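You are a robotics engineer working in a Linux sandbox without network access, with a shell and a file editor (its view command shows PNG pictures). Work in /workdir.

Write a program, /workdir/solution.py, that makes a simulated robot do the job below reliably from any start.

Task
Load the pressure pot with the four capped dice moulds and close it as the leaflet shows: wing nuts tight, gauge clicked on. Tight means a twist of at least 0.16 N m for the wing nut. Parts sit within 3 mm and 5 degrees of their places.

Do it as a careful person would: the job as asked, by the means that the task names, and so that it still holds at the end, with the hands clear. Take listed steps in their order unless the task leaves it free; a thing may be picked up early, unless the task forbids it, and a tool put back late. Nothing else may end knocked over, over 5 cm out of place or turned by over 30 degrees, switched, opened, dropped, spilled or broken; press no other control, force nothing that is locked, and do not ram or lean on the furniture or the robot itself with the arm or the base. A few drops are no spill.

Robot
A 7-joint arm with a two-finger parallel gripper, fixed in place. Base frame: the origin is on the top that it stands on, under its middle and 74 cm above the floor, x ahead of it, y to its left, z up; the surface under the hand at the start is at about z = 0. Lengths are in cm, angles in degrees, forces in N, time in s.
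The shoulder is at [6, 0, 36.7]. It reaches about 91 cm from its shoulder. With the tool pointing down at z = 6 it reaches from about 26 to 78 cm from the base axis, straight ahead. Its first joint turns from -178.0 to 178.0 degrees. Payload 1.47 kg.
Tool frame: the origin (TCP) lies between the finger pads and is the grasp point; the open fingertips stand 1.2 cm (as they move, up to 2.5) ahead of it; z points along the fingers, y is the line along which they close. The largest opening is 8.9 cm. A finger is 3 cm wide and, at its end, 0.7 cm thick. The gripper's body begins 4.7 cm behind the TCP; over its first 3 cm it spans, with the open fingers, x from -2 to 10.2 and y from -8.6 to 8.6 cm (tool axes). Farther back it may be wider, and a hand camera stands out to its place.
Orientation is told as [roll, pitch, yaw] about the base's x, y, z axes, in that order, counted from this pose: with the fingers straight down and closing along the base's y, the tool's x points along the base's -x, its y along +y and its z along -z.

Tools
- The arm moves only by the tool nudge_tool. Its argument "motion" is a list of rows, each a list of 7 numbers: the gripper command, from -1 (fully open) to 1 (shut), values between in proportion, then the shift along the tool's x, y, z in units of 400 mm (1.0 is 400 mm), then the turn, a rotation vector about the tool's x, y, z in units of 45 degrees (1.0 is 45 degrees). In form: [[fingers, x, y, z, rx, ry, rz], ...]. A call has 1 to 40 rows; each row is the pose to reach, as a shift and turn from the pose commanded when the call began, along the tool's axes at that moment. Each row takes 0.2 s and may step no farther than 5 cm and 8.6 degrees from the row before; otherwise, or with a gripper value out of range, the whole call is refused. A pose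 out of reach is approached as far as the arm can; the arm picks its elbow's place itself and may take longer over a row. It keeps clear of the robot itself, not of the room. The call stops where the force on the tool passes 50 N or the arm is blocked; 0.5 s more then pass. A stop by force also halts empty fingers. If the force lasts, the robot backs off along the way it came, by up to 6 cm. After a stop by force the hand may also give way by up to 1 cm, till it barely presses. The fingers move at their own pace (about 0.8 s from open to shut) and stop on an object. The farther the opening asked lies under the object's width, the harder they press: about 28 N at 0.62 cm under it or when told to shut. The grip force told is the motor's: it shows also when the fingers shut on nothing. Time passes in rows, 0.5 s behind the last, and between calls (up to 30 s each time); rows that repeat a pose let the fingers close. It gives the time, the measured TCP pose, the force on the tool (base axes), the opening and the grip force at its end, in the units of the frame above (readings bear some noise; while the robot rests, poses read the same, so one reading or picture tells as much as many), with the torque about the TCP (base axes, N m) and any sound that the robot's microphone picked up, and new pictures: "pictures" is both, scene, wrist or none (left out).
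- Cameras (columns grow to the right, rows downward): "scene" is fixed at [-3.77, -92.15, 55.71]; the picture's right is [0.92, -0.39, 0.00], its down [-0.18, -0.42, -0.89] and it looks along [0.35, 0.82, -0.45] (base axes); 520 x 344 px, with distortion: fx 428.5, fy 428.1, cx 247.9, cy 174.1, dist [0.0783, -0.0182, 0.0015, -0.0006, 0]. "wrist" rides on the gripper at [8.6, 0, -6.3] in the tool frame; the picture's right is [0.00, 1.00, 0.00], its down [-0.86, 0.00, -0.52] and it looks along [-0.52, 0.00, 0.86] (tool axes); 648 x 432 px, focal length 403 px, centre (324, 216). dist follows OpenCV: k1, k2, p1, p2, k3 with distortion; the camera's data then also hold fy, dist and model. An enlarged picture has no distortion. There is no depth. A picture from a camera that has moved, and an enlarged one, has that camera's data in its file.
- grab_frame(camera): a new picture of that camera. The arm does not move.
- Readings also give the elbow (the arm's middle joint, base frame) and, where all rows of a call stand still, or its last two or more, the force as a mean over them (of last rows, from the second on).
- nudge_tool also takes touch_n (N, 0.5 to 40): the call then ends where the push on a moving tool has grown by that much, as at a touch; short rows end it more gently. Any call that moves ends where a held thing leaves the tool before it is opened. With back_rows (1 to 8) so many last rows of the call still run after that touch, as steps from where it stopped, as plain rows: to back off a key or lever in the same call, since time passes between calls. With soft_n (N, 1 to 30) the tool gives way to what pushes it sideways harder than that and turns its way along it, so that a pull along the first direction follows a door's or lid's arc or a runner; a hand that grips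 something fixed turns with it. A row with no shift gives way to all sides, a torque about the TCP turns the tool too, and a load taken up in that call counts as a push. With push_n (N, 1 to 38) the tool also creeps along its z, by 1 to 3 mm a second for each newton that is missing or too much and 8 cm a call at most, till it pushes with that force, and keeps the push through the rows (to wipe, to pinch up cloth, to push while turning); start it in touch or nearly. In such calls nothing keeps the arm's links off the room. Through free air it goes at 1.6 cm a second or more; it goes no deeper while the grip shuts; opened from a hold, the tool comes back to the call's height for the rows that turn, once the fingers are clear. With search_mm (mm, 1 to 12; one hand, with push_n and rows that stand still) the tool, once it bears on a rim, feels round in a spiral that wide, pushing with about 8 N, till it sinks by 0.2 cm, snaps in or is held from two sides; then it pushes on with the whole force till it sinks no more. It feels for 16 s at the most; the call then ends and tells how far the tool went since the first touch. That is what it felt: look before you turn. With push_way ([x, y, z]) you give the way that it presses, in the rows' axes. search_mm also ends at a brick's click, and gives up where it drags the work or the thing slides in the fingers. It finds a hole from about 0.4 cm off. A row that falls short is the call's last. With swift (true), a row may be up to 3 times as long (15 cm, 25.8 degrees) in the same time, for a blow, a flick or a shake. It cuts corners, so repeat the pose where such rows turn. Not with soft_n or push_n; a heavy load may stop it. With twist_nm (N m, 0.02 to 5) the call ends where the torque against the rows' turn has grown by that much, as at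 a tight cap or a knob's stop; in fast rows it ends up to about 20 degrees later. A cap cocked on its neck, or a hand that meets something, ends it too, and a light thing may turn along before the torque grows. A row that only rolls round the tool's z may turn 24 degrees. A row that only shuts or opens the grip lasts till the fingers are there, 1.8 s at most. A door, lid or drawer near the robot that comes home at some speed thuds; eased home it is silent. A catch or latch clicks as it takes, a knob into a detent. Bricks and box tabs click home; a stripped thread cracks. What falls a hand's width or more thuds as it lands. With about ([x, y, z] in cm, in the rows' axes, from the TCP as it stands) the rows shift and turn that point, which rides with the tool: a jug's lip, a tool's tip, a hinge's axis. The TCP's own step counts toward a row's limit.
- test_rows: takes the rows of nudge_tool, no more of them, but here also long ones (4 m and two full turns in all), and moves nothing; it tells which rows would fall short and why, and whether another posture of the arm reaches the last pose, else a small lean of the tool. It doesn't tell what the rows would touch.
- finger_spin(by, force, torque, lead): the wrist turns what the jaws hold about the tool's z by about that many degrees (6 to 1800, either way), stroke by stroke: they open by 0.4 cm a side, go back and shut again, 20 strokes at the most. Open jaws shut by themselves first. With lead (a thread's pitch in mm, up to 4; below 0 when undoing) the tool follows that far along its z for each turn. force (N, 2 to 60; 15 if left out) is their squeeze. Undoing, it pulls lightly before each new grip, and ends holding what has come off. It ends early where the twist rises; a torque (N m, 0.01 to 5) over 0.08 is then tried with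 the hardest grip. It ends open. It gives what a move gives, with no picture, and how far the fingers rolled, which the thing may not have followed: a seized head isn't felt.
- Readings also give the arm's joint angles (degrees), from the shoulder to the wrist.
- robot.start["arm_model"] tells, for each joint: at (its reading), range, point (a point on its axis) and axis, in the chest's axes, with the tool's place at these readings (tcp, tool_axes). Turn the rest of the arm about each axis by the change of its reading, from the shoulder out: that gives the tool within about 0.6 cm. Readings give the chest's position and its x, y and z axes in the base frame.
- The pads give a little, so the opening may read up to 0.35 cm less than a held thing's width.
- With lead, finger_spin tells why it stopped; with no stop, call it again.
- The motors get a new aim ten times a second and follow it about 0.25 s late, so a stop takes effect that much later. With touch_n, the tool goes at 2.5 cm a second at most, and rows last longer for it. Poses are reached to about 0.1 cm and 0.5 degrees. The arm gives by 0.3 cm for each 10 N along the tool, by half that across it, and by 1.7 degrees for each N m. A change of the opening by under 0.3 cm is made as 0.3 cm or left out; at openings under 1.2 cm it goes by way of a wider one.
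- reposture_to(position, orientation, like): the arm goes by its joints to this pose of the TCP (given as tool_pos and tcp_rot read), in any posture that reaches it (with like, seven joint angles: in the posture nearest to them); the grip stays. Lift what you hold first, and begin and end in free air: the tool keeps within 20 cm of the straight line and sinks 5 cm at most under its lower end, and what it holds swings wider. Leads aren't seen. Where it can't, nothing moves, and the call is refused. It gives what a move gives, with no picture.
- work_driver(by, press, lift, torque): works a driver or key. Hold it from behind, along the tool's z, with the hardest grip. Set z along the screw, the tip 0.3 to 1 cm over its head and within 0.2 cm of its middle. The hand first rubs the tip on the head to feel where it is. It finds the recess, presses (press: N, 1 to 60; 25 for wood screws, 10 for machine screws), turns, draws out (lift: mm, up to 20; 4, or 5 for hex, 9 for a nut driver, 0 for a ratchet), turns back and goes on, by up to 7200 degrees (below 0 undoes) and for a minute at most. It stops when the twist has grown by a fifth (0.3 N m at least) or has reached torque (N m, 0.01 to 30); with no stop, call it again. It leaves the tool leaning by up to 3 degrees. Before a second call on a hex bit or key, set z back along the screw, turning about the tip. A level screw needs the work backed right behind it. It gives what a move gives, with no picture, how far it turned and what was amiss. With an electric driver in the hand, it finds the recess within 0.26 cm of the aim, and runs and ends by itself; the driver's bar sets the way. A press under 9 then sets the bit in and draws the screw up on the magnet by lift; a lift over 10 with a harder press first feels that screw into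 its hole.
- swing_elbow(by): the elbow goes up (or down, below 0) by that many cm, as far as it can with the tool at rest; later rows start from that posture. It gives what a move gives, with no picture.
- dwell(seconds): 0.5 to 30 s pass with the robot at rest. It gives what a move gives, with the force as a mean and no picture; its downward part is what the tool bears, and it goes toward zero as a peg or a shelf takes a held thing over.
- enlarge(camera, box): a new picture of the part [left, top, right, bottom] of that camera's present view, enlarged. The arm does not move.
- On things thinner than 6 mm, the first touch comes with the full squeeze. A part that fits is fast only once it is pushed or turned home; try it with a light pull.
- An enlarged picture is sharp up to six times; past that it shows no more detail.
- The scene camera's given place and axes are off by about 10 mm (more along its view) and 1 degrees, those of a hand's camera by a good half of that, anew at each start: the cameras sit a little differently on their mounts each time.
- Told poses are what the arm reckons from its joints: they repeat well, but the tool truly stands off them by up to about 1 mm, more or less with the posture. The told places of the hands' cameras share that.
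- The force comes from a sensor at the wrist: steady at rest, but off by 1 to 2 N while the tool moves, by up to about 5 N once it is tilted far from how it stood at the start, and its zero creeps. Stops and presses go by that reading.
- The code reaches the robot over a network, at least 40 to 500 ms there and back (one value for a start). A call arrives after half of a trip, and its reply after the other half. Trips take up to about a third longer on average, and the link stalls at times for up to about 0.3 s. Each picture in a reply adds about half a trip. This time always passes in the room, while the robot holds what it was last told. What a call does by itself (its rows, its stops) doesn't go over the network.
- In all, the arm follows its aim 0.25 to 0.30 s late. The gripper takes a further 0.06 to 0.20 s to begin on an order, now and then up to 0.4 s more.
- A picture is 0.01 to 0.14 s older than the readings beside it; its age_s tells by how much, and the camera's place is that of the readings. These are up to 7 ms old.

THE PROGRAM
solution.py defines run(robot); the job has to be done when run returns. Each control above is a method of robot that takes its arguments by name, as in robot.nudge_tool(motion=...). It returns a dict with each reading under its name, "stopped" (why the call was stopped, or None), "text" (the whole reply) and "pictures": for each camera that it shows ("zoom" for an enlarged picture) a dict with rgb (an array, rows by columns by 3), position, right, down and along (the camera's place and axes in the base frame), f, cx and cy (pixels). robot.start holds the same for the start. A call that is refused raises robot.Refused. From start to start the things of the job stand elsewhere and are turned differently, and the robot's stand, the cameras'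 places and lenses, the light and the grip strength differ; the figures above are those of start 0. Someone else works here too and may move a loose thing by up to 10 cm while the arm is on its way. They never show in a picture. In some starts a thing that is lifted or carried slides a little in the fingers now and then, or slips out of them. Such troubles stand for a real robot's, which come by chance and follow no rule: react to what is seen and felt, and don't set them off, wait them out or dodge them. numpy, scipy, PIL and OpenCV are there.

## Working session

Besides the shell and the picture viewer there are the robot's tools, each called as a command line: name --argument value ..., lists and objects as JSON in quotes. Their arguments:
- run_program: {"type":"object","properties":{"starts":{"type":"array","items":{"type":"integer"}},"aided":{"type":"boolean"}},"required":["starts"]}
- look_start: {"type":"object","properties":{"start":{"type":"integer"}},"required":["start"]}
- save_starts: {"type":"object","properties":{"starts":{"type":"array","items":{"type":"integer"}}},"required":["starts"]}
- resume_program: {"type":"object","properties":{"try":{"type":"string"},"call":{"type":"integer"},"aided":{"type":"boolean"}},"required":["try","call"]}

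Start 0 reads:
clock: 0.0
tool_pos: [41.38, -20.7, 32.81]
tcp_rot: [0.0, 0.0, 0.0]
contact_force: [0.0, 0.0, 0.0]
torque: [0.0, 0.0, 0.0]
gripper_width: 8.88
grip_force: 0.1
joint angles: [-41.5, -11.4, 10.5, 128.8, 2.4, 62.5, 147.7]
elbow: [6.1, 1.17, 66.41]
chest position: [0.01, 0.0, 36.69]
chest axes: [[1.0, 0.0004, 0.0], [-0.0004, 1.0, 0.0], [0.0, 0.0, 1.0]]
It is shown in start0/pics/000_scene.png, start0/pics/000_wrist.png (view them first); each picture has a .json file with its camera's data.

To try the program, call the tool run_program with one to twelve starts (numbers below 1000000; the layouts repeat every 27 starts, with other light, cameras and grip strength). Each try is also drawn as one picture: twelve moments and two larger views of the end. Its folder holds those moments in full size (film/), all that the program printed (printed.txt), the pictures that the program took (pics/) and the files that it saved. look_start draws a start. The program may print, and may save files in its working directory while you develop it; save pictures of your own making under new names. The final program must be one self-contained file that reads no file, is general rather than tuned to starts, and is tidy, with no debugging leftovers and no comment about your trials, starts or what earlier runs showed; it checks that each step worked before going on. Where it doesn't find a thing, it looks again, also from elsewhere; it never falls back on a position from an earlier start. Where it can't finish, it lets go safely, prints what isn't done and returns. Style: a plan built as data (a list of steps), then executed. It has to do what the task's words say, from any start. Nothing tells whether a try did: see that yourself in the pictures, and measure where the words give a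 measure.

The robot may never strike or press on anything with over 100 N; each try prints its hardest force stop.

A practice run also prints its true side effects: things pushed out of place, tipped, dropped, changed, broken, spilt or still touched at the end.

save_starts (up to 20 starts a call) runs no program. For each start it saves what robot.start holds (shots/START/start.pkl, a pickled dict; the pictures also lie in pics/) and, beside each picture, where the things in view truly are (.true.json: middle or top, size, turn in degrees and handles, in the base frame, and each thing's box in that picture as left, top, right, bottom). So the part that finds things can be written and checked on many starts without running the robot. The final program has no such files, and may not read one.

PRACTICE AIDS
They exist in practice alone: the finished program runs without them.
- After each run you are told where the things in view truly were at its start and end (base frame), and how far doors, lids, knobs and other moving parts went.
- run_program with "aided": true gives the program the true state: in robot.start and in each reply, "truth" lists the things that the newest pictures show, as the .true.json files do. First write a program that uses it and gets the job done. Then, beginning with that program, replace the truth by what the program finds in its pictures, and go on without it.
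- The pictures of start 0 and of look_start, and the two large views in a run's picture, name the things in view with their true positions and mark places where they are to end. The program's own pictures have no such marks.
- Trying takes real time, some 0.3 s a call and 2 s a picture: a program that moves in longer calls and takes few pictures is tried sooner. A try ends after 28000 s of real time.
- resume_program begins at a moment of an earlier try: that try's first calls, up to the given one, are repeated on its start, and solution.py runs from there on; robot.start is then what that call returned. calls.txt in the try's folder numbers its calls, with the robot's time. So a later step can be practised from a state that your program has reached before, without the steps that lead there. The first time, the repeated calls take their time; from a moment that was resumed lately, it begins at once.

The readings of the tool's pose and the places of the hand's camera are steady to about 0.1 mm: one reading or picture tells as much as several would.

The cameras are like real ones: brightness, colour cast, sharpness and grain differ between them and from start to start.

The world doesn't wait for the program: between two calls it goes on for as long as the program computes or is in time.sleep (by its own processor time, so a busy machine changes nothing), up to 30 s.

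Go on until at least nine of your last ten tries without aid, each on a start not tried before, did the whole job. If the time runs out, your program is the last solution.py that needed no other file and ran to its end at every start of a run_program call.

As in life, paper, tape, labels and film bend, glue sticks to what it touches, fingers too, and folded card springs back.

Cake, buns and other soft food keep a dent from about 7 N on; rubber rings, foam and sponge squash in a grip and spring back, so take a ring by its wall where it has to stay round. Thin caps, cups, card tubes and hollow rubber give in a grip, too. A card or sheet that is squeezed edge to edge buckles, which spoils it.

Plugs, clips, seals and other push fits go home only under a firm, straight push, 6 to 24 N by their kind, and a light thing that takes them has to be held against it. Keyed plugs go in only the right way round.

```bash
cd /workdir; ls -laR . | head -50; cat start0/pics/*.json; nproc; free -g; python3 -c "import cv2, numpy, scipy; print(cv2.__version__, numpy.__version__, scipy.__version__)"
```

```text
.:
total 16
drwxr-xr-x  4 agent agent 4096 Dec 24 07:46 .
drwxr-xr-x 22 root  root  4096 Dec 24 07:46 ..
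drwxr-xr-x  2 agent agent 4096 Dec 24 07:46 pics
drwxr-xr-x  3 agent agent 4096 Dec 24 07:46 start0

./pics:
total 8
drwxr-xr-x 2 agent agent 4096 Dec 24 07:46 .
drwxr-xr-x 4 agent agent 4096 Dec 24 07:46 ..

./start0:
total 12
drwxr-xr-x 3 agent agent 4096 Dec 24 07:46 .
drwxr-xr-x 4 agent agent 4096 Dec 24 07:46 ..
drwxr-xr-x 2 agent agent 4096 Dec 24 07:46 pics

./start0/pics:
total 644
drwxr-xr-x 2 agent agent   4096 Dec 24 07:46 .
drwxr-xr-x 3 agent agent   4096 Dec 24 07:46 ..
-rw-r--r-- 1 agent agent    275 Jan  1  1970 000_scene.json
-rw-r--r-- 1 agent agent 234747 Jan  1  1970 000_scene.png
-rw-r--r-- 1 agent agent    193 Jan  1  1970 000_wrist.json
-rw-r--r-- 1 agent agent 403128 Jan  1  1970 000_wrist.png
{"position": [-3.77, -92.15, 55.71], "right": [0.9188, -0.3948, 0.0], "down": [-0.1787, -0.4158, -0.8917], "along": [0.3521, 0.8193, -0.4526], "f": 428.5, "cx": 247.9, "cy": 174.1, "fy": 428.1, "dist": [0.0783, -0.0182, 0.0015, -0.0006, 0], "model": "radial", "age_s": 0.072}{"position": [32.82, -20.66, 39.18], "right": [0.0004, 1.0, 0.0024], "down": [0.8565, -0.0015, 0.5162], "along": [0.5162, 0.0018, -0.8565], "f": 402.7, "cx": 324.0, "cy": 216.0, "age_s": 0.039}2
               total        used        free      shared  buff/cache   available
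Mem:               3           0           3           0           0           3
Swap:              0           0           0
4.12.0 2.3.5 1.16.1
```

View /workdir/start0/pics/000_scene.png

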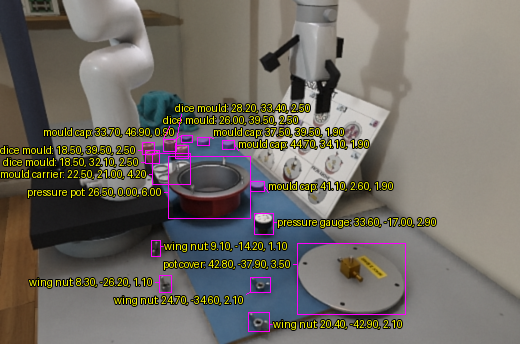

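View /workdir/start0/pics/000_wrist.png

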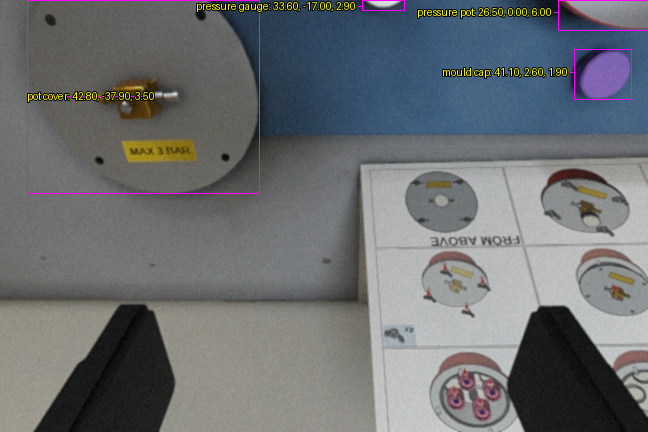

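save_starts --starts '[0,1,2,3,4,5,6,7,8,9,10,11,12,13,14,15,16,17,18,19]'

```text
shots/0: start.pkl, pics/000_scene.true.json, pics/000_wrist.true.json
shots/1: start.pkl, pics/000_scene.true.json, pics/000_wrist.true.json
shots/2: start.pkl, pics/000_scene.true.json, pics/000_wrist.true.json
shots/3: start.pkl, pics/000_scene.true.json, pics/000_wrist.true.json
shots/4: start.pkl, pics/000_scene.true.json, pics/000_wrist.true.json
shots/5: start.pkl, pics/000_scene.true.json, pics/000_wrist.true.json
shots/6: start.pkl, pics/000_scene.true.json, pics/000_wrist.true.json
shots/7: start.pkl, pics/000_scene.true.json, pics/000_wrist.true.json
shots/8: start.pkl, pics/000_scene.true.json, pics/000_wrist.true.json
shots/9: start.pkl, pics/000_scene.true.json, pics/000_wrist.true.json
shots/10: start.pkl, pics/000_scene.true.json, pics/000_wrist.true.json
shots/11: start.pkl, pics/000_scene.true.json, pics/000_wrist.true.json
shots/12: start.pkl, pics/000_scene.true.json, pics/000_wrist.true.json
shots/13: start.pkl, pics/000_scene.true.json, pics/000_wrist.true.json
shots/14: start.pkl, pics/000_scene.true.json, pics/000_wrist.true.json
shots/15: start.pkl, pics/000_scene.true.json, pics/000_wrist.true.json
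shots/16: start.pkl, pics/000_scene.true.json, pics/000_wrist.true.json
shots/17: start.pkl, pics/000_scene.true.json, pics/000_wrist.true.json
shots/18: start.pkl, pics/000_scene.true.json, pics/000_wrist.true.json
shots/19: start.pkl, pics/000_scene.true.json, pics/000_wrist.true.json
```

look_start --start 1

```text
clock: 0.0
tool_pos: [33.9, -31.24, 36.35]
tcp_rot: [0.0, 0.0, 0.1]
contact_force: [0.0, 0.0, 0.0]
torque: [0.0, 0.0, 0.0]
gripper_width: 8.89
grip_force: 0.2
joint angles: [-53.4, -11.0, 4.7, 122.6, 1.0, 68.3, 130.8]
elbow: [6.09, 0.61, 66.5]
chest position: [-0.0, -0.02, 36.71]
chest axes: [[1.0, 0.0, 0.0], [0.0, 1.0, 0.0], [0.0, 0.0, 1.0]]
pictures: runs/002_start1/pics/000_scene.png, runs/002_start1/pics/000_wrist.png
```

```bash
cd /workdir; ls -R shots/0 runs; cat shots/0/pics/000_scene.true.json; echo; cat shots/0/pics/000_wrist.true.json; python3 -c "
import pickle
d=pickle.load(open('shots/0/start.pkl','rb'))
for k,v in d.items():
    if k=='pictures':
        for c,p in v.items(): print(c,{a:(b if a!='rgb' else b.shape) for a,b in p.items()})
    else: print(k,':',v)
"
```

```text
runs:
002_start1

runs/002_start1:
pics

runs/002_start1/pics:
000_scene.json
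000_scene.png
000_wrist.json
000_wrist.png

shots/0:
pics
start.pkl

shots/0/pics:
000_scene.json
000_scene.png
000_scene.true.json
000_wrist.json
000_wrist.png
000_wrist.true.json
{"time_s": 0.0, "things": [{"name": "mould carrier", "centre": [22.5, 21.0, 4.2], "size": [14.3, 14.3, 6.4], "yaw": -90.0, "tilt": 0, "foot_top_z": [1.0, 7.4], "box": [152, 153, 190, 184]}, {"name": "dice mould", "centre": [18.5, 39.5, 2.5], "size": [4.0, 4.0, 3.0], "yaw": 90.0, "tilt": 0, "foot_top_z": [1.0, 4.0], "box": [142, 142, 154, 154]}, {"name": "mould cap", "centre": [37.5, 39.5, 1.9], "size": [4.0, 4.0, 1.8], "yaw": 90.0, "tilt": 0, "foot_top_z": [1.0, 2.8], "box": [197, 137, 209, 145]}, {"name": "dice mould", "centre": [18.5, 32.1, 2.5], "size": [4.0, 4.0, 3.0], "yaw": 90.0, "tilt": 0, "foot_top_z": [1.0, 4.0], "box": [145, 150, 159, 163]}, {"name": "mould cap", "centre": [33.7, 46.9, 0.9], "size": [4.0, 4.0, 1.8], "yaw": 66.0, "tilt": 0, "foot_top_z": [0.0, 1.8], "box": [181, 135, 192, 142]}, {"name": "dice mould", "centre": [26.0, 39.5, 2.5], "size": [4.0, 4.0, 3.0], "yaw": 90.0, "tilt": 0, "foot_top_z": [1.0, 4.0], "box": [163, 139, 176, 151]}, {"name": "mould cap", "centre": [44.7, 34.1, 1.9], "size": [4.0, 4.0, 1.8], "yaw": -40.0, "tilt": 0, "foot_top_z": [1.0, 2.8], "box": [222, 140, 234, 149]}, {"name": "dice mould", "centre": [28.2, 33.4, 2.5], "size": [4.0, 4.0, 3.0], "yaw": 135.0, "tilt": 0, "foot_top_z": [1.0, 4.0], "box": [175, 145, 188, 158]}, {"name": "mould cap", "centre": [41.1, 2.6, 1.9], "size": [4.0, 4.0, 1.8], "yaw": -138.0, "tilt": 0, "foot_top_z": [1.0, 2.8], "box": [250, 181, 264, 191]}, {"name": "pot cover", "centre": [42.8, -37.9, 3.5], "size": [20.6, 20.6, 4.9], "yaw": 91.0, "tilt": 0, "foot_top_z": [1.0, 5.9], "box": [297, 243, 405, 314]}, {"name": "wing nut",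 "centre": [9.1, -14.2, 1.1], "size": [4.0, 1.7, 2.2], "yaw": 66.0, "tilt": 0, "foot_top_z": [0.0, 2.2], "box": [151, 240, 160, 256]}, {"name": "wing nut", "centre": [24.7, -34.6, 2.1], "size": [4.0, 1.7, 2.2], "yaw": -49.0, "tilt": 0, "foot_top_z": [1.0, 3.2], "box": [250, 277, 270, 292]}, {"name": "wing nut", "centre": [8.3, -26.2, 1.1], "size": [4.0, 1.7, 2.2], "yaw": 103.0, "tilt": 0, "foot_top_z": [0.0, 2.2], "box": [159, 275, 171, 292]}, {"name": "wing nut", "centre": [20.4, -42.9, 2.1], "size": [4.0, 1.7, 2.2], "yaw": -58.0, "tilt": 0, "foot_top_z": [1.0, 3.2], "box": [248, 312, 269, 331]}, {"name": "pressure gauge", "centre": [33.6, -17.0, 2.9], "size": [4.4, 4.4, 3.8], "yaw": 106.0, "tilt": 0, "foot_top_z": [1.0, 4.8], "box": [254, 213, 273, 234]}, {"name": "pressure pot", "centre": [26.5, 0.0, 6.0], "size": [20.6, 20.6, 9.9], "yaw": -90.0, "tilt": 0, "foot_top_z": [1.0, 10.9], "box": [168, 156, 250, 218]}]}
{"time_s": 0.0, "things": [{"name": "mould carrier", "centre": [22.5, 21.0, 4.2], "size": [14.3, 14.3, 6.4], "yaw": -90.0, "tilt": 0, "foot_top_z": [1.0, 7.4]}, {"name": "dice mould", "centre": [18.5, 39.5, 2.5], "size": [4.0, 4.0, 3.0], "yaw": 90.0, "tilt": 0, "foot_top_z": [1.0, 4.0]}, {"name": "mould cap", "centre": [37.5, 39.5, 1.9], "size": [4.0, 4.0, 1.8], "yaw": 90.0, "tilt": 0, "foot_top_z": [1.0, 2.8]}, {"name": "dice mould", "centre": [18.5, 32.1, 2.5], "size": [4.0, 4.0, 3.0], "yaw": 90.0, "tilt": 0, "foot_top_z": [1.0, 4.0]}, {"name": "mould cap", "centre": [33.7, 46.9, 0.9], "size": [4.0, 4.0, 1.8], "yaw": 66.0, "tilt": 0, "foot_top_z": [0.0, 1.8]}, {"name": "dice mould", "centre": [26.0, 39.5, 2.5], "size": [4.0, 4.0, 3.0], "yaw": 90.0, "tilt": 0, "foot_top_z": [1.0, 4.0]}, {"name": "mould cap", "centre": [44.7, 34.1, 1.9], "size": [4.0, 4.0, 1.8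], "yaw": -40.0, "tilt": 0, "foot_top_z": [1.0, 2.8]}, {"name": "dice mould", "centre": [28.2, 33.4, 2.5], "size": [4.0, 4.0, 3.0], "yaw": 135.0, "tilt": 0, "foot_top_z": [1.0, 4.0]}, {"name": "mould cap", "centre": [41.1, 2.6, 1.9], "size": [4.0, 4.0, 1.8], "yaw": -138.0, "tilt": 0, "foot_top_z": [1.0, 2.8], "box": [574, 49, 631, 99]}, {"name": "pot cover", "centre": [42.8, -37.9, 3.5], "size": [20.6, 20.6, 4.9], "yaw": 91.0, "tilt": 0, "foot_top_z": [1.0, 5.9], "box": [27, 0, 259, 193]}, {"name": "wing nut", "centre": [9.1, -14.2, 1.1], "size": [4.0, 1.7, 2.2], "yaw": 66.0, "tilt": 0, "foot_top_z": [0.0, 2.2]}, {"name": "wing nut", "centre": [24.7, -34.6, 2.1], "size": [4.0, 1.7, 2.2], "yaw": -49.0, "tilt": 0, "foot_top_z": [1.0, 3.2]}, {"name": "wing nut", "centre": [8.3, -26.2, 1.1], "size": [4.0, 1.7, 2.2], "yaw": 103.0, "tilt": 0, "foot_top_z": [0.0, 2.2]}, {"name": "wing nut", "centre": [20.4, -42.9, 2.1], "size": [4.0, 1.7, 2.2], "yaw": -58.0, "tilt": 0, "foot_top_z": [1.0, 3.2]}, {"name": "pressure gauge", "centre": [33.6, -17.0, 2.9], "size": [4.4, 4.4, 3.8], "yaw": 106.0, "tilt": 0, "foot_top_z": [1.0, 4.8], "box": [362, 0, 404, 10]}, {"name": "pressure pot", "centre": [26.5, 0.0, 6.0], "size": [20.6, 20.6, 9.9], "yaw": -90.0, "tilt": 0, "foot_top_z": [1.0, 10.9], "box": [558, 0, 648, 30]}]}stopped : None
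text : clock: 0.0
tool_pos: [41.38, -20.7, 32.81]
tcp_rot: [0.0, 0.0, 0.0]
contact_force: [0.0, 0.0, 0.0]
torque: [0.0, 0.0, 0.0]
gripper_width: 8.88
grip_force: 0.1
joint angles: [-41.5, -11.4, 10.5, 128.8, 2.4, 62.5, 147.7]
elbow: [6.1, 1.17, 66.41]
chest position: [0.01, 0.0, 36.69]
chest axes: [[1.0, 0.0004, 0.0], [-0.0004, 1.0, 0.0], [0.0, 0.0, 1.0]]
clock : 0.0
tool_pos : [41.38, -20.7, 32.81]
tcp_rot : [0.0, 0.0, 0.0]
contact_force : [0.0, 0.0, 0.0]
torque : [0.0, 0.0, 0.0]
gripper_width : 8.88
grip_force : 0.1
joint angles : [-41.5, -11.4, 10.5, 128.8, 2.4, 62.5, 147.7]
elbow : [6.1, 1.17, 66.41]
chest position : [0.01, 0.0, 36.69]
chest axes : [[1.0, 0.0004, 0.0], [-0.0004, 1.0, 0.0], [0.0, 0.0, 1.0]]
scene {'position': array([ -3.77, -92.15,  55.71]), 'right': array([ 0.9188, -0.3948,  0.    ]), 'down': array([-0.1787, -0.4158, -0.8917]), 'along': array([ 0.3521,  0.8193, -0.4526]), 'f': 428.5, 'cx': 247.9, 'cy': 174.1, 'fy': 428.1, 'dist': array([ 0.0783, -0.0182,  0.0015, -0.0006,  0.    ]), 'model': 'radial', 'age_s': 0.072, 'rgb': (344, 520, 3)}
wrist {'position': array([ 32.82, -20.66,  39.18]), 'right': array([4.0e-04, 1.0e+00, 2.4e-03]), 'down': array([ 0.8565, -0.0015,  0.5162]), 'along': array([ 0.5162,  0.0018, -0.8565]), 'f': 402.7, 'cx': 324.0, 'cy': 216.0, 'age_s': 0.039, 'rgb': (432, 648, 3)}
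arm_model : {'at': [-41.53, -11.43, 10.53, 128.77, 2.37, 62.49, 147.73], 'range': [[-175.0, 175.0], [-116.0, 118.0], [-175.0, 175.0], [-3.0, 181.0], [-175.0, 175.0], [-95.0, 178.0], [-175.0, 175.0]], 'point': [[6.0, 0.0, 0.0], [6.0, 0.0, 0.0], [1.65, 3.85, 28.72], [6.08, 1.21, 29.75], [34.95, -16.66, 20.79], [34.95, -16.66, 20.79], [41.37, -20.72, 11.09]], 'axis': [[0.0, 0.0, 1.0], [0.663, 0.7486, 0.0], [-0.1483, 0.1314, 0.9802], [0.5179, 0.8547, -0.0362], [0.7498, -0.4738, -0.4619], [0.5345, 0.8452, 0.0005], [0.0002, 0.0005, -1.0]], 'slides': [False, False, False, False, False, False, False], 'tcp': [41.38, -20.71, -3.89], 'tool_axes': [[-1.0, 0.0006, -0.0002], [0.0006, 1.0, 0.0005], [0.0002, 0.0005, -1.0]]}
```

View /workdir/runs/002_start1/pics/000_scene.png

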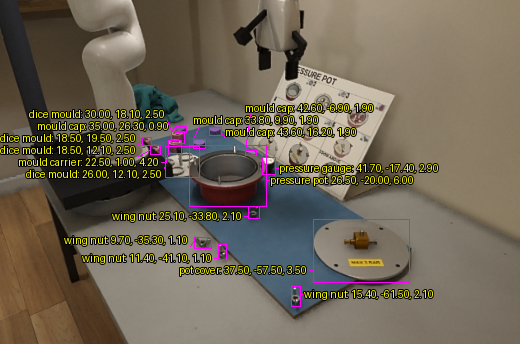

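save_starts --starts '[20,21,22,23,24,25,26,27,28,29,30,31,32,33,34,35,36,37,38,39]'

```text
shots/20: start.pkl, pics/000_scene.true.json, pics/000_wrist.true.json
shots/21: start.pkl, pics/000_scene.true.json, pics/000_wrist.true.json
shots/22: start.pkl, pics/000_scene.true.json, pics/000_wrist.true.json
shots/23: start.pkl, pics/000_scene.true.json, pics/000_wrist.true.json
shots/24: start.pkl, pics/000_scene.true.json, pics/000_wrist.true.json
shots/25: start.pkl, pics/000_scene.true.json, pics/000_wrist.true.json
shots/26: start.pkl, pics/000_scene.true.json, pics/000_wrist.true.json
shots/27: start.pkl, pics/000_scene.true.json, pics/000_wrist.true.json
shots/28: start.pkl, pics/000_scene.true.json, pics/000_wrist.true.json
shots/29: start.pkl, pics/000_scene.true.json, pics/000_wrist.true.json
shots/30: start.pkl, pics/000_scene.true.json, pics/000_wrist.true.json
shots/31: start.pkl, pics/000_scene.true.json, pics/000_wrist.true.json
shots/32: start.pkl, pics/000_scene.true.json, pics/000_wrist.true.json
shots/33: start.pkl, pics/000_scene.true.json, pics/000_wrist.true.json
shots/34: start.pkl, pics/000_scene.true.json, pics/000_wrist.true.json
shots/35: start.pkl, pics/000_scene.true.json, pics/000_wrist.true.json
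shots/36: start.pkl, pics/000_scene.true.json, pics/000_wrist.true.json
shots/37: start.pkl, pics/000_scene.true.json, pics/000_wrist.true.json
shots/38: start.pkl, pics/000_scene.true.json, pics/000_wrist.true.json
shots/39: start.pkl, pics/000_scene.true.json, pics/000_wrist.true.json
```

```bash
cd /workdir; cat > tab.py <<'E'
import json,pickle,sys,numpy as np
from PIL import Image
for s in range(int(sys.argv[1]),int(sys.argv[2])):
    d=pickle.load(open(f'shots/{s}/start.pkl','rb'))
    t=json.load(open(f'shots/{s}/pics/000_scene.true.json'))['things']
    print(s,'tool',d['tool_pos'],d['tcp_rot'],'cam',d['pictures']['scene']['position'],d['pictures']['scene']['rgb'].shape,d['pictures']['wrist']['rgb'].shape, 'chest',d['chest position'])
    by={}
    for x in t: by.setdefault(x['name'],[]).append((*x['centre'],x['yaw'])+((x['tilt'],) if x['tilt'] else ()))
    for k,v in by.items(): print('   ',k,v, [x['size'] for x in t if x['name']==k][0])
E
python3 tab.py 0 14
```

```text
0 tool [41.38, -20.7, 32.81] [0.0, 0.0, 0.0] cam [ -3.77 -92.15  55.71] (344, 520, 3) (432, 648, 3) chest [0.01, 0.0, 36.69]
    mould carrier [(22.5, 21.0, 4.2, -90.0)] [14.3, 14.3, 6.4]
    dice mould [(18.5, 39.5, 2.5, 90.0), (18.5, 32.1, 2.5, 90.0), (26.0, 39.5, 2.5, 90.0), (28.2, 33.4, 2.5, 135.0)] [4.0, 4.0, 3.0]
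    mould cap [(37.5, 39.5, 1.9, 90.0), (33.7, 46.9, 0.9, 66.0), (44.7, 34.1, 1.9, -40.0), (41.1, 2.6, 1.9, -138.0)] [4.0, 4.0, 1.8]
    pot cover [(42.8, -37.9, 3.5, 91.0)] [20.6, 20.6, 4.9]
    wing nut [(9.1, -14.2, 1.1, 66.0), (24.7, -34.6, 2.1, -49.0), (8.3, -26.2, 1.1, 103.0), (20.4, -42.9, 2.1, -58.0)] [4.0, 1.7, 2.2]
    pressure gauge [(33.6, -17.0, 2.9, 106.0)] [4.4, 4.4, 3.8]
    pressure pot [(26.5, 0.0, 6.0, -90.0)] [20.6, 20.6, 9.9]
1 tool [33.9, -31.24, 36.35] [0.0, 0.0, 0.1] cam [ -23.92 -104.58   61.2 ] (344, 520, 3) (432, 648, 3) chest [-0.0, -0.02, 36.71]
    mould carrier [(22.5, 1.0, 4.2, -90.0)] [14.3, 14.3, 6.4]
    dice mould [(18.5, 19.5, 2.5, 90.0), (18.5, 12.1, 2.5, 90.0), (30.0, 18.1, 2.5, 74.0), (26.0, 12.1, 2.5, 90.0)] [4.0, 4.0, 3.0]
    mould cap [(35.0, 26.3, 0.9, 134.0), (33.8, 9.9, 1.9, 18.0), (43.6, 16.2, 1.9, -152.0), (42.6, -6.9, 1.9, 17.0)] [4.0, 4.0, 1.8]
    pot cover [(37.5, -57.5, 3.5, -35.0)] [20.6, 20.6, 4.9]
    wing nut [(11.4, -41.1, 1.1, -107.0), (9.7, -35.3, 1.1, -47.0), (25.1, -33.8, 2.1, 16.0), (15.4, -61.5, 2.1, -124.0)] [4.0, 1.7, 2.2]
    pressure gauge [(41.7, -17.4, 2.9, 86.0)] [4.4, 4.4, 3.8]
    pressure pot [(26.5, -20.0, 6.0, -90.0)] [20.6, 20.6, 9.9]
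2 tool [36.62, -28.41, 38.08] [0.0, 0.1, 0.1] cam [ -15.53 -105.17   45.36] (344, 520, 3) (432, 648, 3) chest [-0.01, -0.01, 36.71]
    mould carrier [(22.5, 11.0, 4.2, -90.0)] [14.3, 14.3, 6.4]
    dice mould [(18.5, 29.5, 2.5, 90.0), (18.5, 22.1, 2.5, 90.0), (38.5, 39.2, 1.5, 150.0), (26.0, 22.1, 2.5, 90.0)] [4.0, 4.0, 3.0]
    mould cap [(34.0, 32.6, 1.9, -169.0), (34.7, 21.4, 1.9, 30.0), (45.4, 33.4, 1.9, 6.0), (44.8, -19.0, 1.9, 81.0)] [4.0, 4.0, 1.8]
    pot cover [(39.6, -48.0, 3.5, -42.0)] [20.6, 20.6, 4.9]
    wing nut [(11.3, -43.9, 1.1, -82.0), (9.3, -30.2, 1.1, 137.0), (15.0, -30.3, 2.1, -75.0), (19.3, -56.6, 0.7, -4.0, 121)] [4.0, 1.7, 2.2]
    pressure gauge [(43.7, -8.5, 2.9, 34.0)] [4.4, 4.4, 3.8]
    pressure pot [(26.5, -10.0, 6.0, -90.0)] [20.6, 20.6, 9.9]
3 tool [44.78, 28.3, 35.27] [0.0, 0.0, 0.0] cam [-86.12 104.78  91.89] (344, 520, 3) (432, 648, 3) chest [-0.0, 0.01, 36.7]Traceback (most recent call last):
  File "/workdir/tab.py", line 8, in <module>
    for x in t: by.setdefault(x['name'],[]).append((*x['centre'],x['yaw'])+((x['tilt'],) if x['tilt'] else ()))
                                                                 ~^^^^^^^
KeyError: 'yaw'
```

```bash
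cd /workdir; cat shots/3/pics/000_scene.true.json | head -c 1500; echo; cat > tab.py <<'E'
import json,pickle,sys,numpy as np
from PIL import Image
for s in range(int(sys.argv[1]),int(sys.argv[2])):
    d=pickle.load(open(f'shots/{s}/start.pkl','rb'))
    t=json.load(open(f'shots/{s}/pics/000_scene.true.json'))['things']
    print(s,'tool',d['tool_pos'],'cam',d['pictures']['scene']['position'])
    by={}
    for x in t: by.setdefault(x['name'],[]).append(','.join(str(a) for a in (*x['centre'],x.get('yaw'))+((x.get('tilt'),) if x.get('tilt') else ())))
    print('   ',' | '.join(k.split()[-1]+' '+'; '.join(v) for k,v in by.items()))
E
python3 tab.py 3 30
python3 - <<'E'
from PIL import Image
import pickle
for n in range(2):
    M=Image.new('RGB',(520*4,344*4))
    for i in range(16):
        s=n*16+i
        d=pickle.load(open(f'shots/{s}/start.pkl','rb'))
        M.paste(Image.fromarray(d['pictures']['scene']['rgb']),(520*(i%4),344*(i//4)))
    M.save(f'pics/m{n}.png')
E
```

```text
{"time_s": 0.0, "things": [{"name": "mould carrier", "centre": [22.5, 11.0, 4.2], "size": [14.3, 14.3, 6.4], "yaw": -90.0, "tilt": 0, "foot_top_z": [1.0, 7.4], "box": [210, 203, 239, 230]}, {"name": "dice mould", "centre": [18.5, 29.5, 2.5], "size": [4.0, 4.0, 3.0], "yaw": 90.0, "tilt": 0, "foot_top_z": [1.0, 4.0], "box": [189, 235, 202, 250]}, {"name": "mould cap", "centre": [35.1, 30.5, 1.9], "size": [4.0, 4.0, 1.8], "yaw": -114.0, "tilt": 0, "foot_top_z": [1.0, 2.8], "box": [157, 221, 169, 230]}, {"name": "dice mould", "centre": [18.5, 22.1, 2.5], "size": [4.0, 4.0, 3.0], "yaw": 90.0, "tilt": 0, "foot_top_z": [1.0, 4.0], "box": [207, 226, 220, 240]}, {"name": "mould cap", "centre": [37.5, 22.1, 1.9], "size": [4.0, 4.0, 1.8], "yaw": 90.0, "tilt": 0, "foot_top_z": [1.0, 2.8], "box": [173, 209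, 185, 218]}, {"name": "dice mould", "centre": [26.0, 29.5, 2.5], "size": [4.0, 4.0, 3.0], "yaw": 90.0, "tilt": 0, "foot_top_z": [1.0, 4.0], "box": [175, 226, 188, 241]}, {"name": "mould cap", "centre": [44.1, 27.2, 1.9], "size": [4.0, 4.0, 1.8], "yaw": 67.0, "tilt": 0, "foot_top_z": [1.0, 2.8], "box": [151, 207, 162, 217]}, {"name": "dice mould", "centre": [29.2, 23.1, 2.5], "size": [4.0, 4.0, 3.0], "yaw": -128.0, "tilt": 0, "foot_top_z": [1.0, 4.0], "box": [185, 216, 197, 229]}, {"name": "mould cap", "centre": [36.7, 6.1, 1.9], "size": [4.0, 4.0, 1.8], "yaw": -18.0, "tilt": 0, "foot_top_z": [1.0, 2.8], "box": [209, 194, 220, 202]}, {"name": "pot cover", "centre": [38.4, -50.2, 3.5], "s
3 tool [44.78, 28.3, 35.27] cam [-86.12 104.78  91.89]
    carrier 22.5,11.0,4.2,-90.0 | mould 18.5,29.5,2.5,90.0; 18.5,22.1,2.5,90.0; 26.0,29.5,2.5,90.0; 29.2,23.1,2.5,-128.0 | cap 35.1,30.5,1.9,-114.0; 37.5,22.1,1.9,90.0; 44.1,27.2,1.9,67.0; 36.7,6.1,1.9,-18.0 | cover 38.4,-50.2,3.5,-38.0 | nut 19.0,-36.5,2.1,-76.0; 8.9,-28.8,1.1,161.0; 18.2,-50.5,2.1,-30.0 | gauge 38.3,-28.8,2.9,-115.0 | t-shirt 30.7,56.8,4.6,None
4 tool [45.52, 8.54, 35.98] cam [-62.52  86.05  68.07]
    carrier 22.5,11.0,4.2,-90.0 | mould 18.5,29.5,2.5,90.0; 18.5,22.1,2.5,90.0; 26.0,29.5,2.5,90.0; 26.0,22.1,2.5,90.0 | cap 34.4,26.8,1.9,126.0; 33.1,36.5,0.9,91.0; 40.6,34.8,1.5,41.0,41; 41.6,-16.2,1.9,-30.0 | cover 39.4,-49.4,3.5,16.0 | nut 9.4,-46.5,1.1,-110.0; 15.0,-41.2,2.1,-57.0; 22.4,-50.2,2.1,-84.0 | gauge 42.2,-0.9,2.9,-112.0 | leaflet 59.1,-11.2,13.3,-88.0 | pot 26.5,-10.0,6.0,-90.0
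5 tool [24.48, 36.82, 29.6] cam [  0.73 -79.65  44.97]
    carrier 22.5,31.0,4.2,-90.0 | mould 18.5,49.5,2.5,90.0; 18.5,42.1,2.5,90.0; 26.0,49.5,2.5,90.0; 26.0,42.1,2.5,90.0 | cap 33.3,51.4,1.9,-86.0; 38.2,37.6,1.9,148.0; 45.8,35.4,1.9,-79.0; 33.7,28.9,1.9,164.0 | cover 35.0,-22.5,3.5,-90.0 | nut 8.9,-16.2,1.1,20.0; 22.1,-5.2,2.1,-18.0; 10.1,-27.2,1.1,-144.0; 17.1,-33.5,2.1,60.0 | gauge 42.6,4.5,2.9,-160.0 | pot 26.5,10.0,6.0,-90.0
6 tool [27.68, -26.8, 33.76] cam [  -7.16 -104.88   59.36]
    carrier 22.5,11.0,4.2,-90.0 | mould 18.5,29.5,2.5,90.0; 18.5,22.1,2.5,90.0; 26.0,29.5,2.5,90.0; 26.6,23.1,2.5,59.0 | cap 34.0,31.7,1.9,-113.0; 34.5,23.7,1.9,-16.0; 48.5,20.3,1.3,-3.0,25; 42.2,-4.3,1.9,125.0 | cover 38.9,-49.6,3.5,-150.0 | nut 15.4,-31.5,2.1,65.0; 8.2,-37.2,1.1,-104.0; 8.6,-23.9,1.1,-102.0; 11.7,-52.1,1.2,-143.0,10 | gauge 27.2,-27.1,2.9,-171.0 | pot 26.5,-10.0,6.0,-90.0
7 tool [46.26, 1.3, 33.85] cam [ -6.63 -93.13  57.02]
    carrier 22.5,21.0,4.2,-90.0 | mould 18.5,39.5,2.5,90.0; 18.5,32.1,2.5,90.0; 35.5,48.5,1.5,-35.0; 26.9,33.4,2.5,176.0 | cap 35.7,33.8,1.9,-170.0; 32.1,39.5,1.9,87.0; 46.8,39.2,1.9,-112.0; 41.9,11.0,1.9,138.0 | cover 36.4,-40.9,3.5,96.0 | nut 23.7,-18.9,2.1,57.0; 11.2,-30.9,1.1,167.0,3; 10.9,-18.7,1.1,-156.0; 37.9,-25.2,2.1,163.0 | gauge 35.1,-16.4,2.9,52.0 | leaflet 58.5,-1.7,13.3,-90.0
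8 tool [28.37, -24.01, 37.58] cam [-59.79 -43.38  40.67]
    carrier 37.8,6.0,4.2,-135.0 | cap 63.8,14.7,1.1,-77.0,9; 56.3,3.2,1.9,45.0; 64.6,-0.8,1.9,23.0; 44.1,-6.4,1.9,170.0 | mould 42.9,16.7,2.5,45.0; 53.4,16.6,2.5,45.0; 48.2,11.4,2.5,45.0 | cover 11.9,-34.1,3.5,135.0 | nut -6.7,-22.2,1.1,-44.0; -13.6,-27.7,1.1,-127.0; 0.2,-22.1,2.1,5.0; -7.6,-36.2,2.1,-144.0 | gauge 37.2,-22.8,2.9,112.0 | pot 25.8,-11.7,6.0,-135.0 | leaflet 47.5,-36.1,13.3,-134.0
9 tool [50.06, -18.56, 28.83] cam [ -1.95 -61.9   95.83]
    carrier 22.5,11.0,4.2,-90.0 | mould 18.5,29.5,2.5,90.0; 18.5,22.1,2.5,90.0; 31.7,30.7,2.5,99.0; 26.0,22.1,2.5,90.0 | cap 37.5,29.5,1.9,90.0; 33.2,22.9,1.9,-99.0; 40.5,17.4,1.9,129.0; 43.5,9.2,1.9,172.0 | cover 35.0,-42.5,3.5,-90.0 | nut 8.6,-48.6,1.1,-146.0; 14.7,-34.8,2.1,-19.0; 23.7,-24.6,2.1,164.0; 17.8,-52.5,2.1,94.0 | gauge 43.8,1.9,2.9,-31.0 | leaflet 59.4,-9.1,13.3,-91.0
10 tool [43.56, -4.05, 39.28] cam [  4.28 103.37  56.08]
    carrier 22.5,31.0,4.2,-90.0 | mould 18.5,49.5,2.5,90.0; 18.5,42.1,2.5,90.0; 32.2,43.4,2.5,90.0; 26.0,42.1,2.5,90.0 | cap 33.1,55.5,1.1,-95.0,9; 35.2,36.0,1.9,49.0; 39.7,50.0,1.9,-79.0; 34.3,27.2,1.9,-126.0 | cover 42.0,-28.8,3.5,94.0 | nut 21.5,-19.7,2.1,92.0 | gauge 41.8,10.3,2.9,-55.0 | leaflet 59.5,8.3,13.3,-90.0 | pot 26.5,10.0,6.0,-90.0 | board 30.0,10.0,0.5,-90.0
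11 tool [36.58, -16.19, 38.42] cam [-16.07 -91.8   51.41]
    carrier 22.5,11.0,4.2,-90.0 | cap 33.5,38.4,0.9,-170.0; 37.5,22.1,1.9,90.0; 44.4,24.7,1.9,47.0; 43.9,4.8,1.9,178.0 | mould 18.5,22.1,2.5,90.0; 38.9,31.6,2.5,82.0; 30.2,22.3,2.5,-77.0 | cover 35.0,-42.5,3.5,-90.0 | nut 9.1,-29.9,1.1,99.0; 8.9,-46.8,1.1,-85.0; 19.0,-24.1,2.1,14.0; 12.7,-54.5,1.5,-104.0,49 | gauge 41.6,-12.9,2.9,-101.0 | pot 26.5,-10.0,6.0,-90.0 | leaflet 58.8,-10.2,13.3,-89.0
12 tool [28.66, -29.76, 31.64] cam [  -2.05 -103.17   57.71]
    carrier 22.5,11.0,4.2,-90.0 | mould 18.5,29.5,2.5,90.0; 18.5,22.1,2.5,90.0; 26.0,29.5,2.5,90.0; 26.0,22.1,2.5,90.0 | cap 38.3,35.2,1.4,-138.0,29; 36.9,20.1,1.9,-42.0; 40.8,13.9,1.9,-178.0; 42.0,-3.9,1.9,-166.0 | cover 39.8,-47.3,3.5,104.0 | nut 19.2,-42.0,2.1,-19.0; 17.8,-47.0,2.1,-162.0; 10.0,-47.4,1.1,129.0; 17.7,-52.3,2.1,75.0 | gauge 43.2,-11.0,2.9,24.0 | pot 26.5,-10.0,6.0,-90.0
13 tool [30.27, -34.56, 36.75] cam [-31.82 -94.65  50.07]
    carrier 22.5,11.0,4.2,-90.0 | cap 35.6,29.7,1.9,-88.0; 36.1,17.0,1.9,135.0; 44.9,19.5,1.9,68.0; 44.4,-0.4,1.9,105.0 | mould 26.0,22.6,2.5,-171.0; 34.6,37.2,1.5,-67.0 | cover 35.8,-50.5,3.5,-167.0 | nut 9.5,-44.7,1.1,-58.0; 16.4,-32.1,2.1,-4.0; 10.6,-34.9,1.1,-5.0; 18.3,-53.6,2.1,143.0 | gauge 34.9,-27.6,2.9,-78.0 | pot 26.5,-10.0,6.0,-90.0 | board 30.0,-10.0,0.5,-90.0
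14 tool [42.47, 2.07, 33.64] cam [ -29.78 -127.15   76.14]
    carrier 22.5,11.0,4.2,-90.0 | cap 35.4,32.3,1.9,117.0; 37.5,22.1,1.9,90.0; 48.3,19.3,1.4,-152.0,26; 37.9,12.1,1.9,57.0 | mould 18.5,22.1,2.5,90.0; 25.9,25.3,2.5,2.0; 32.5,38.7,1.5,102.0 | cover 37.3,-48.2,3.5,115.0 | nut 11.5,-35.4,1.2,-148.0,8; 11.7,-45.4,1.3,177.0,19; 14.7,-24.5,2.1,-21.0; 26.3,-28.0,2.1,40.0 | gauge 43.7,-4.8,2.9,-106.0 | leaflet 58.5,-10.0,13.3,-90.0 | pot 26.5,-10.0,6.0,-90.0
15 tool [41.47, -31.72, 31.03] cam [-21.65 -95.9   51.57]
    carrier 22.5,11.0,4.2,-90.0 | cap 33.6,28.6,1.9,-1.0; 37.5,22.1,1.9,90.0; 45.8,35.0,1.4,-77.0,33 | mould 28.2,26.2,2.5,-86.0; 36.1,35.7,2.0,99.0,19 | cover 43.3,-47.5,3.5,90.0 | nut 10.2,-29.8,0.7,98.0,121; 24.5,-25.3,2.1,-96.0; 10.8,-22.6,0.8,-85.0,90; 13.6,-50.9,2.1,-144.0 | gauge 32.3,-25.2,2.9,157.0 | leaflet 59.1,-9.6,13.3,-89.0 | pot 26.5,-10.0,6.0,-90.0 | board 30.0,-10.0,0.5,-90.0
16 tool [43.67, 24.12, 36.77] cam [  -8.09 -104.51   54.45]
    carrier 22.5,11.0,4.2,-90.0 | mould 18.5,29.5,2.5,90.0; 18.5,22.1,2.5,90.0; 32.4,39.4,1.5,-99.0; 26.0,22.1,2.5,90.0 | cap 36.9,32.6,1.9,119.0; 34.7,22.8,1.9,-94.0; 44.2,35.0,1.4,67.0,32; 41.5,4.5,1.9,118.0 | cover 37.5,-48.9,3.5,-160.0 | nut 22.2,-25.8,2.1,-155.0; 8.8,-33.3,1.1,85.0; 9.4,-45.3,1.1,125.0; 20.9,-53.2,2.1,160.0 | gauge 29.3,-25.9,2.9,145.0
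17 tool [39.76, -12.32, 38.42] cam [ -11.5  -106.08   48.67]
    carrier 22.5,11.0,4.2,-90.0 | mould 18.5,29.5,2.5,90.0; 18.5,22.1,2.5,90.0; 32.1,39.5,1.5,43.0; 26.0,22.1,2.5,90.0 | cap 33.7,29.4,1.9,40.0; 37.5,22.1,1.9,90.0; 46.5,15.8,1.9,173.0; 40.2,-3.1,1.9,-93.0 | cover 37.3,-48.9,3.5,30.0 | nut 20.3,-24.4,2.1,13.0; 11.4,-36.2,1.1,-86.0; 11.5,-46.2,1.2,2.0,11; 12.0,-51.0,1.5,167.0,47 | gauge 33.9,-24.1,2.9,4.0 | leaflet 59.2,-11.0,13.3,-92.0
18 tool [44.4, 12.97, 31.37] cam [-58.48  91.51  68.8 ]
    carrier 22.5,11.0,4.2,-90.0 | mould 18.5,29.5,2.5,90.0; 18.5,22.1,2.5,90.0; 26.0,29.5,2.5,90.0; 30.2,23.1,2.5,94.0 | cap 34.8,37.8,0.9,21.0; 35.8,30.4,1.9,160.0; 46.4,30.3,1.9,36.0; 43.3,1.2,1.9,-80.0 | cover 38.1,-48.4,3.5,-86.0 | nut 11.4,-33.3,1.1,-84.0; 13.5,-43.8,2.1,-65.0; 13.8,-50.9,2.1,-13.0 | gauge 33.9,7.8,2.9,-162.0 | leaflet 58.7,-10.2,13.3,-90.0 | pot 26.5,-10.0,6.0,-90.0
19 tool [42.42, 2.2, 31.05] cam [   0.28 -109.12   46.04]
    carrier 22.5,11.0,4.2,-90.0 | mould 18.5,29.5,2.5,90.0; 18.5,22.1,2.5,90.0; 30.4,25.1,2.5,46.0; 38.0,28.1,2.5,113.0 | cap 35.7,39.2,0.9,79.0; 38.3,18.0,1.9,54.0; 48.1,26.2,1.4,-78.0,29; 34.6,-26.9,1.9,115.0 | cover 36.9,-51.5,3.5,-172.0 | nut 21.1,-29.9,2.1,62.0; 11.7,-25.9,1.3,31.0,14; 10.9,-48.2,1.1,100.0; 16.9,-52.5,2.1,-58.0 | gauge 42.6,-4.8,2.9,68.0 | leaflet 58.5,-10.0,13.3,-90.0
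20 tool [42.86, -31.21, 34.64] cam [-12.76 -95.91  50.36]
    carrier 22.5,21.0,4.2,-90.0 | cap 38.4,41.1,1.9,173.0; 38.6,27.0,1.9,161.0; 47.9,33.7,1.5,-41.0,38 | mould 18.5,32.1,2.5,90.0; 32.0,32.2,2.5,91.0; 26.0,32.1,2.5,90.0 | cover 39.4,-39.2,3.5,-122.0 | nut 18.9,-15.8,2.1,-71.0; 12.0,-14.7,1.6,-173.0,51; 9.9,-33.1,0.7,-101.0,121; 10.9,-43.8,0.8,-90.0,90 | gauge 32.0,-20.0,2.9,-35.0 | leaflet 59.9,-2.0,13.3,-91.0
21 tool [45.49, -8.7, 33.6] cam [ -8.48 -69.21 100.43]
    carrier 22.5,11.0,4.2,-90.0 | cap 37.5,29.5,1.9,90.0; 37.5,22.1,1.9,90.0; 41.9,13.7,1.9,-102.0; 42.4,-0.8,1.9,-174.0 | mould 18.5,22.1,2.5,90.0; 28.6,25.2,2.5,47.0; 36.3,37.7,1.5,-136.0 | cover 38.6,-49.5,3.5,-171.0 | nut 10.9,-44.0,1.1,-118.0; 11.5,-34.8,1.1,80.0; 21.0,-43.6,2.1,-154.0; 41.3,-32.8,2.1,-13.0 | gauge 44.5,-10.6,2.9,30.0 | leaflet 58.5,-10.0,13.3,-90.0 | pot 26.5,-10.0,6.0,-90.0
22 tool [45.61, 27.85, 30.4] cam [  -2.7  -107.55   56.76]
    carrier 22.5,11.0,4.2,-90.0 | mould 18.5,29.5,2.5,90.0; 18.5,22.1,2.5,90.0; 31.8,29.2,2.5,105.0; 34.5,15.8,2.5,-11.0 | cap 37.6,38.9,0.9,126.0; 36.3,22.4,1.9,44.0; 44.9,33.6,1.9,-115.0; 44.0,5.9,1.9,-14.0 | cover 37.2,-51.3,3.5,-69.0 | nut 15.2,-27.0,2.1,52.0; 8.8,-34.3,1.1,30.0; 16.7,-40.3,2.1,-161.0; 30.0,-32.7,2.1,90.0 | gauge 43.9,-14.6,2.9,50.0 | t-shirt 30.7,56.8,4.6,None
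23 tool [45.2, 28.39, 30.3] cam [ -1.96 106.55  53.22]
    carrier 22.5,31.0,4.2,-90.0 | mould 18.5,49.5,2.5,90.0; 18.5,42.1,2.5,90.0; 33.8,35.6,2.5,-41.0; 25.5,44.2,2.5,-108.0 | cap 33.6,59.4,0.9,131.0; 37.8,50.2,1.9,-41.0; 46.1,46.8,1.9,70.0; 44.3,29.3,1.9,171.0 | cover 38.3,-32.3,3.5,-8.0 | leaflet 59.4,7.5,13.3,-90.0 | pot 26.5,10.0,6.0,-90.0 | board 30.0,10.0,0.5,-90.0
24 tool [45.32, 26.46, 36.79] cam [  -2.32 -100.96   57.39]
    carrier 22.5,11.0,4.2,-90.0 | mould 18.5,29.5,2.5,90.0; 18.5,22.1,2.5,90.0; 26.0,29.5,2.5,90.0; 30.5,23.7,2.5,-87.0 | cap 37.5,29.5,1.9,90.0; 37.5,22.1,1.9,90.0; 46.1,23.2,1.9,-73.0; 40.4,2.4,1.9,-179.0 | cover 33.2,-48.9,3.5,-175.0 | nut 16.6,-25.2,2.1,-121.0; 9.3,-28.8,1.1,81.0; 17.6,-36.7,2.1,-151.0; 26.2,-27.1,2.1,-120.0 | gauge 42.8,-9.7,2.9,-2.0
25 tool [24.55, -30.9, 37.09] cam [   2.68 -102.35   58.22]
    carrier 22.5,11.0,4.2,-90.0 | mould 18.5,29.5,2.5,90.0; 18.5,22.1,2.5,90.0; 28.3,26.3,2.5,12.0; 38.5,20.9,2.5,-80.0 | cap 32.3,35.5,1.1,136.0,9; 34.8,15.2,1.9,-89.0; 44.2,28.0,1.9,93.0; 41.6,-15.0,1.9,15.0 | cover 43.9,-45.3,3.5,169.0 | nut 10.7,-48.3,0.8,-95.0,90; 9.1,-33.8,1.1,-22.0; 11.2,-38.8,1.1,172.0,3; 18.2,-50.5,2.1,-30.0 | gauge 42.2,-7.2,2.9,61.0 | pot 26.5,-10.0,6.0,-90.0
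26 tool [37.36, 11.72, 38.89] cam [  0.19 -79.11  45.59]
    carrier 22.5,41.0,4.2,-90.0 | cap 36.9,61.8,1.9,96.0; 35.5,53.8,1.9,-73.0; 46.7,51.5,1.9,80.0; 44.8,40.4,1.9,59.0 | mould 18.5,52.1,2.5,90.0; 26.0,59.5,2.5,90.0; 32.1,68.8,1.5,172.0 | cover 41.2,-18.2,3.5,-109.0 | nut 9.1,-15.2,1.1,-39.0; 25.0,2.0,2.1,-62.0; 23.4,-25.9,0.7,15.0,121 | gauge 41.6,27.6,2.9,-2.0 | pot 26.5,20.0,6.0,-90.0 | leaflet 59.1,19.8,13.3,-88.0 | board 30.0,20.0,0.5,-90.0
27 tool [45.06, 10.52, 30.84] cam [  1.18 -93.7   55.07]
    carrier 22.5,21.0,4.2,-90.0 | mould 18.5,39.5,2.5,90.0; 18.5,32.1,2.5,90.0; 26.0,39.5,2.5,90.0; 28.2,33.4,2.5,135.0 | cap 37.5,39.5,1.9,90.0; 33.7,46.9,0.9,66.0; 44.7,34.1,1.9,-40.0; 41.1,2.6,1.9,-138.0 | cover 42.8,-37.9,3.5,91.0 | nut 9.1,-14.2,1.1,66.0; 24.7,-34.6,2.1,-49.0; 8.3,-26.2,1.1,103.0; 20.4,-42.9,2.1,-58.0 | gauge 33.6,-17.0,2.9,106.0 | leaflet 59.4,3.4,13.3,-89.0
28 tool [23.17, -47.17, 30.43] cam [ -14.71 -110.69   57.58]
    carrier 22.5,1.0,4.2,-90.0 | mould 18.5,19.5,2.5,90.0; 18.5,12.1,2.5,90.0; 30.0,18.1,2.5,74.0; 26.0,12.1,2.5,90.0 | cap 35.0,26.3,0.9,134.0; 33.8,9.9,1.9,18.0; 43.6,16.2,1.9,-152.0; 42.6,-6.9,1.9,17.0 | cover 37.5,-57.5,3.5,-35.0 | nut 11.4,-41.1,1.1,-107.0; 9.7,-35.3,1.1,-47.0; 25.1,-33.8,2.1,16.0; 15.4,-61.5,2.1,-124.0 | gauge 41.7,-17.4,2.9,86.0 | pot 26.5,-20.0,6.0,-90.0
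29 tool [44.51, -12.75, 33.07] cam [-92.98 113.24  81.63]
    carrier 22.5,11.0,4.2,-90.0 | mould 18.5,29.5,2.5,90.0; 18.5,22.1,2.5,90.0; 38.5,39.2,1.5,150.0; 26.0,22.1,2.5,90.0 | cap 34.0,32.6,1.9,-169.0; 34.7,21.4,1.9,30.0; 45.4,33.4,1.9,6.0; 44.8,-19.0,1.9,81.0 | cover 39.6,-48.0,3.5,-42.0 | nut 11.3,-43.9,1.1,-82.0; 15.0,-30.3,2.1,-75.0 | gauge 43.7,-8.5,2.9,34.0 | leaflet 59.1,-6.2,13.3,-91.0 | pot 26.5,-10.0,6.0,-90.0 | board 30.0,-10.0,0.5,-90.0
```

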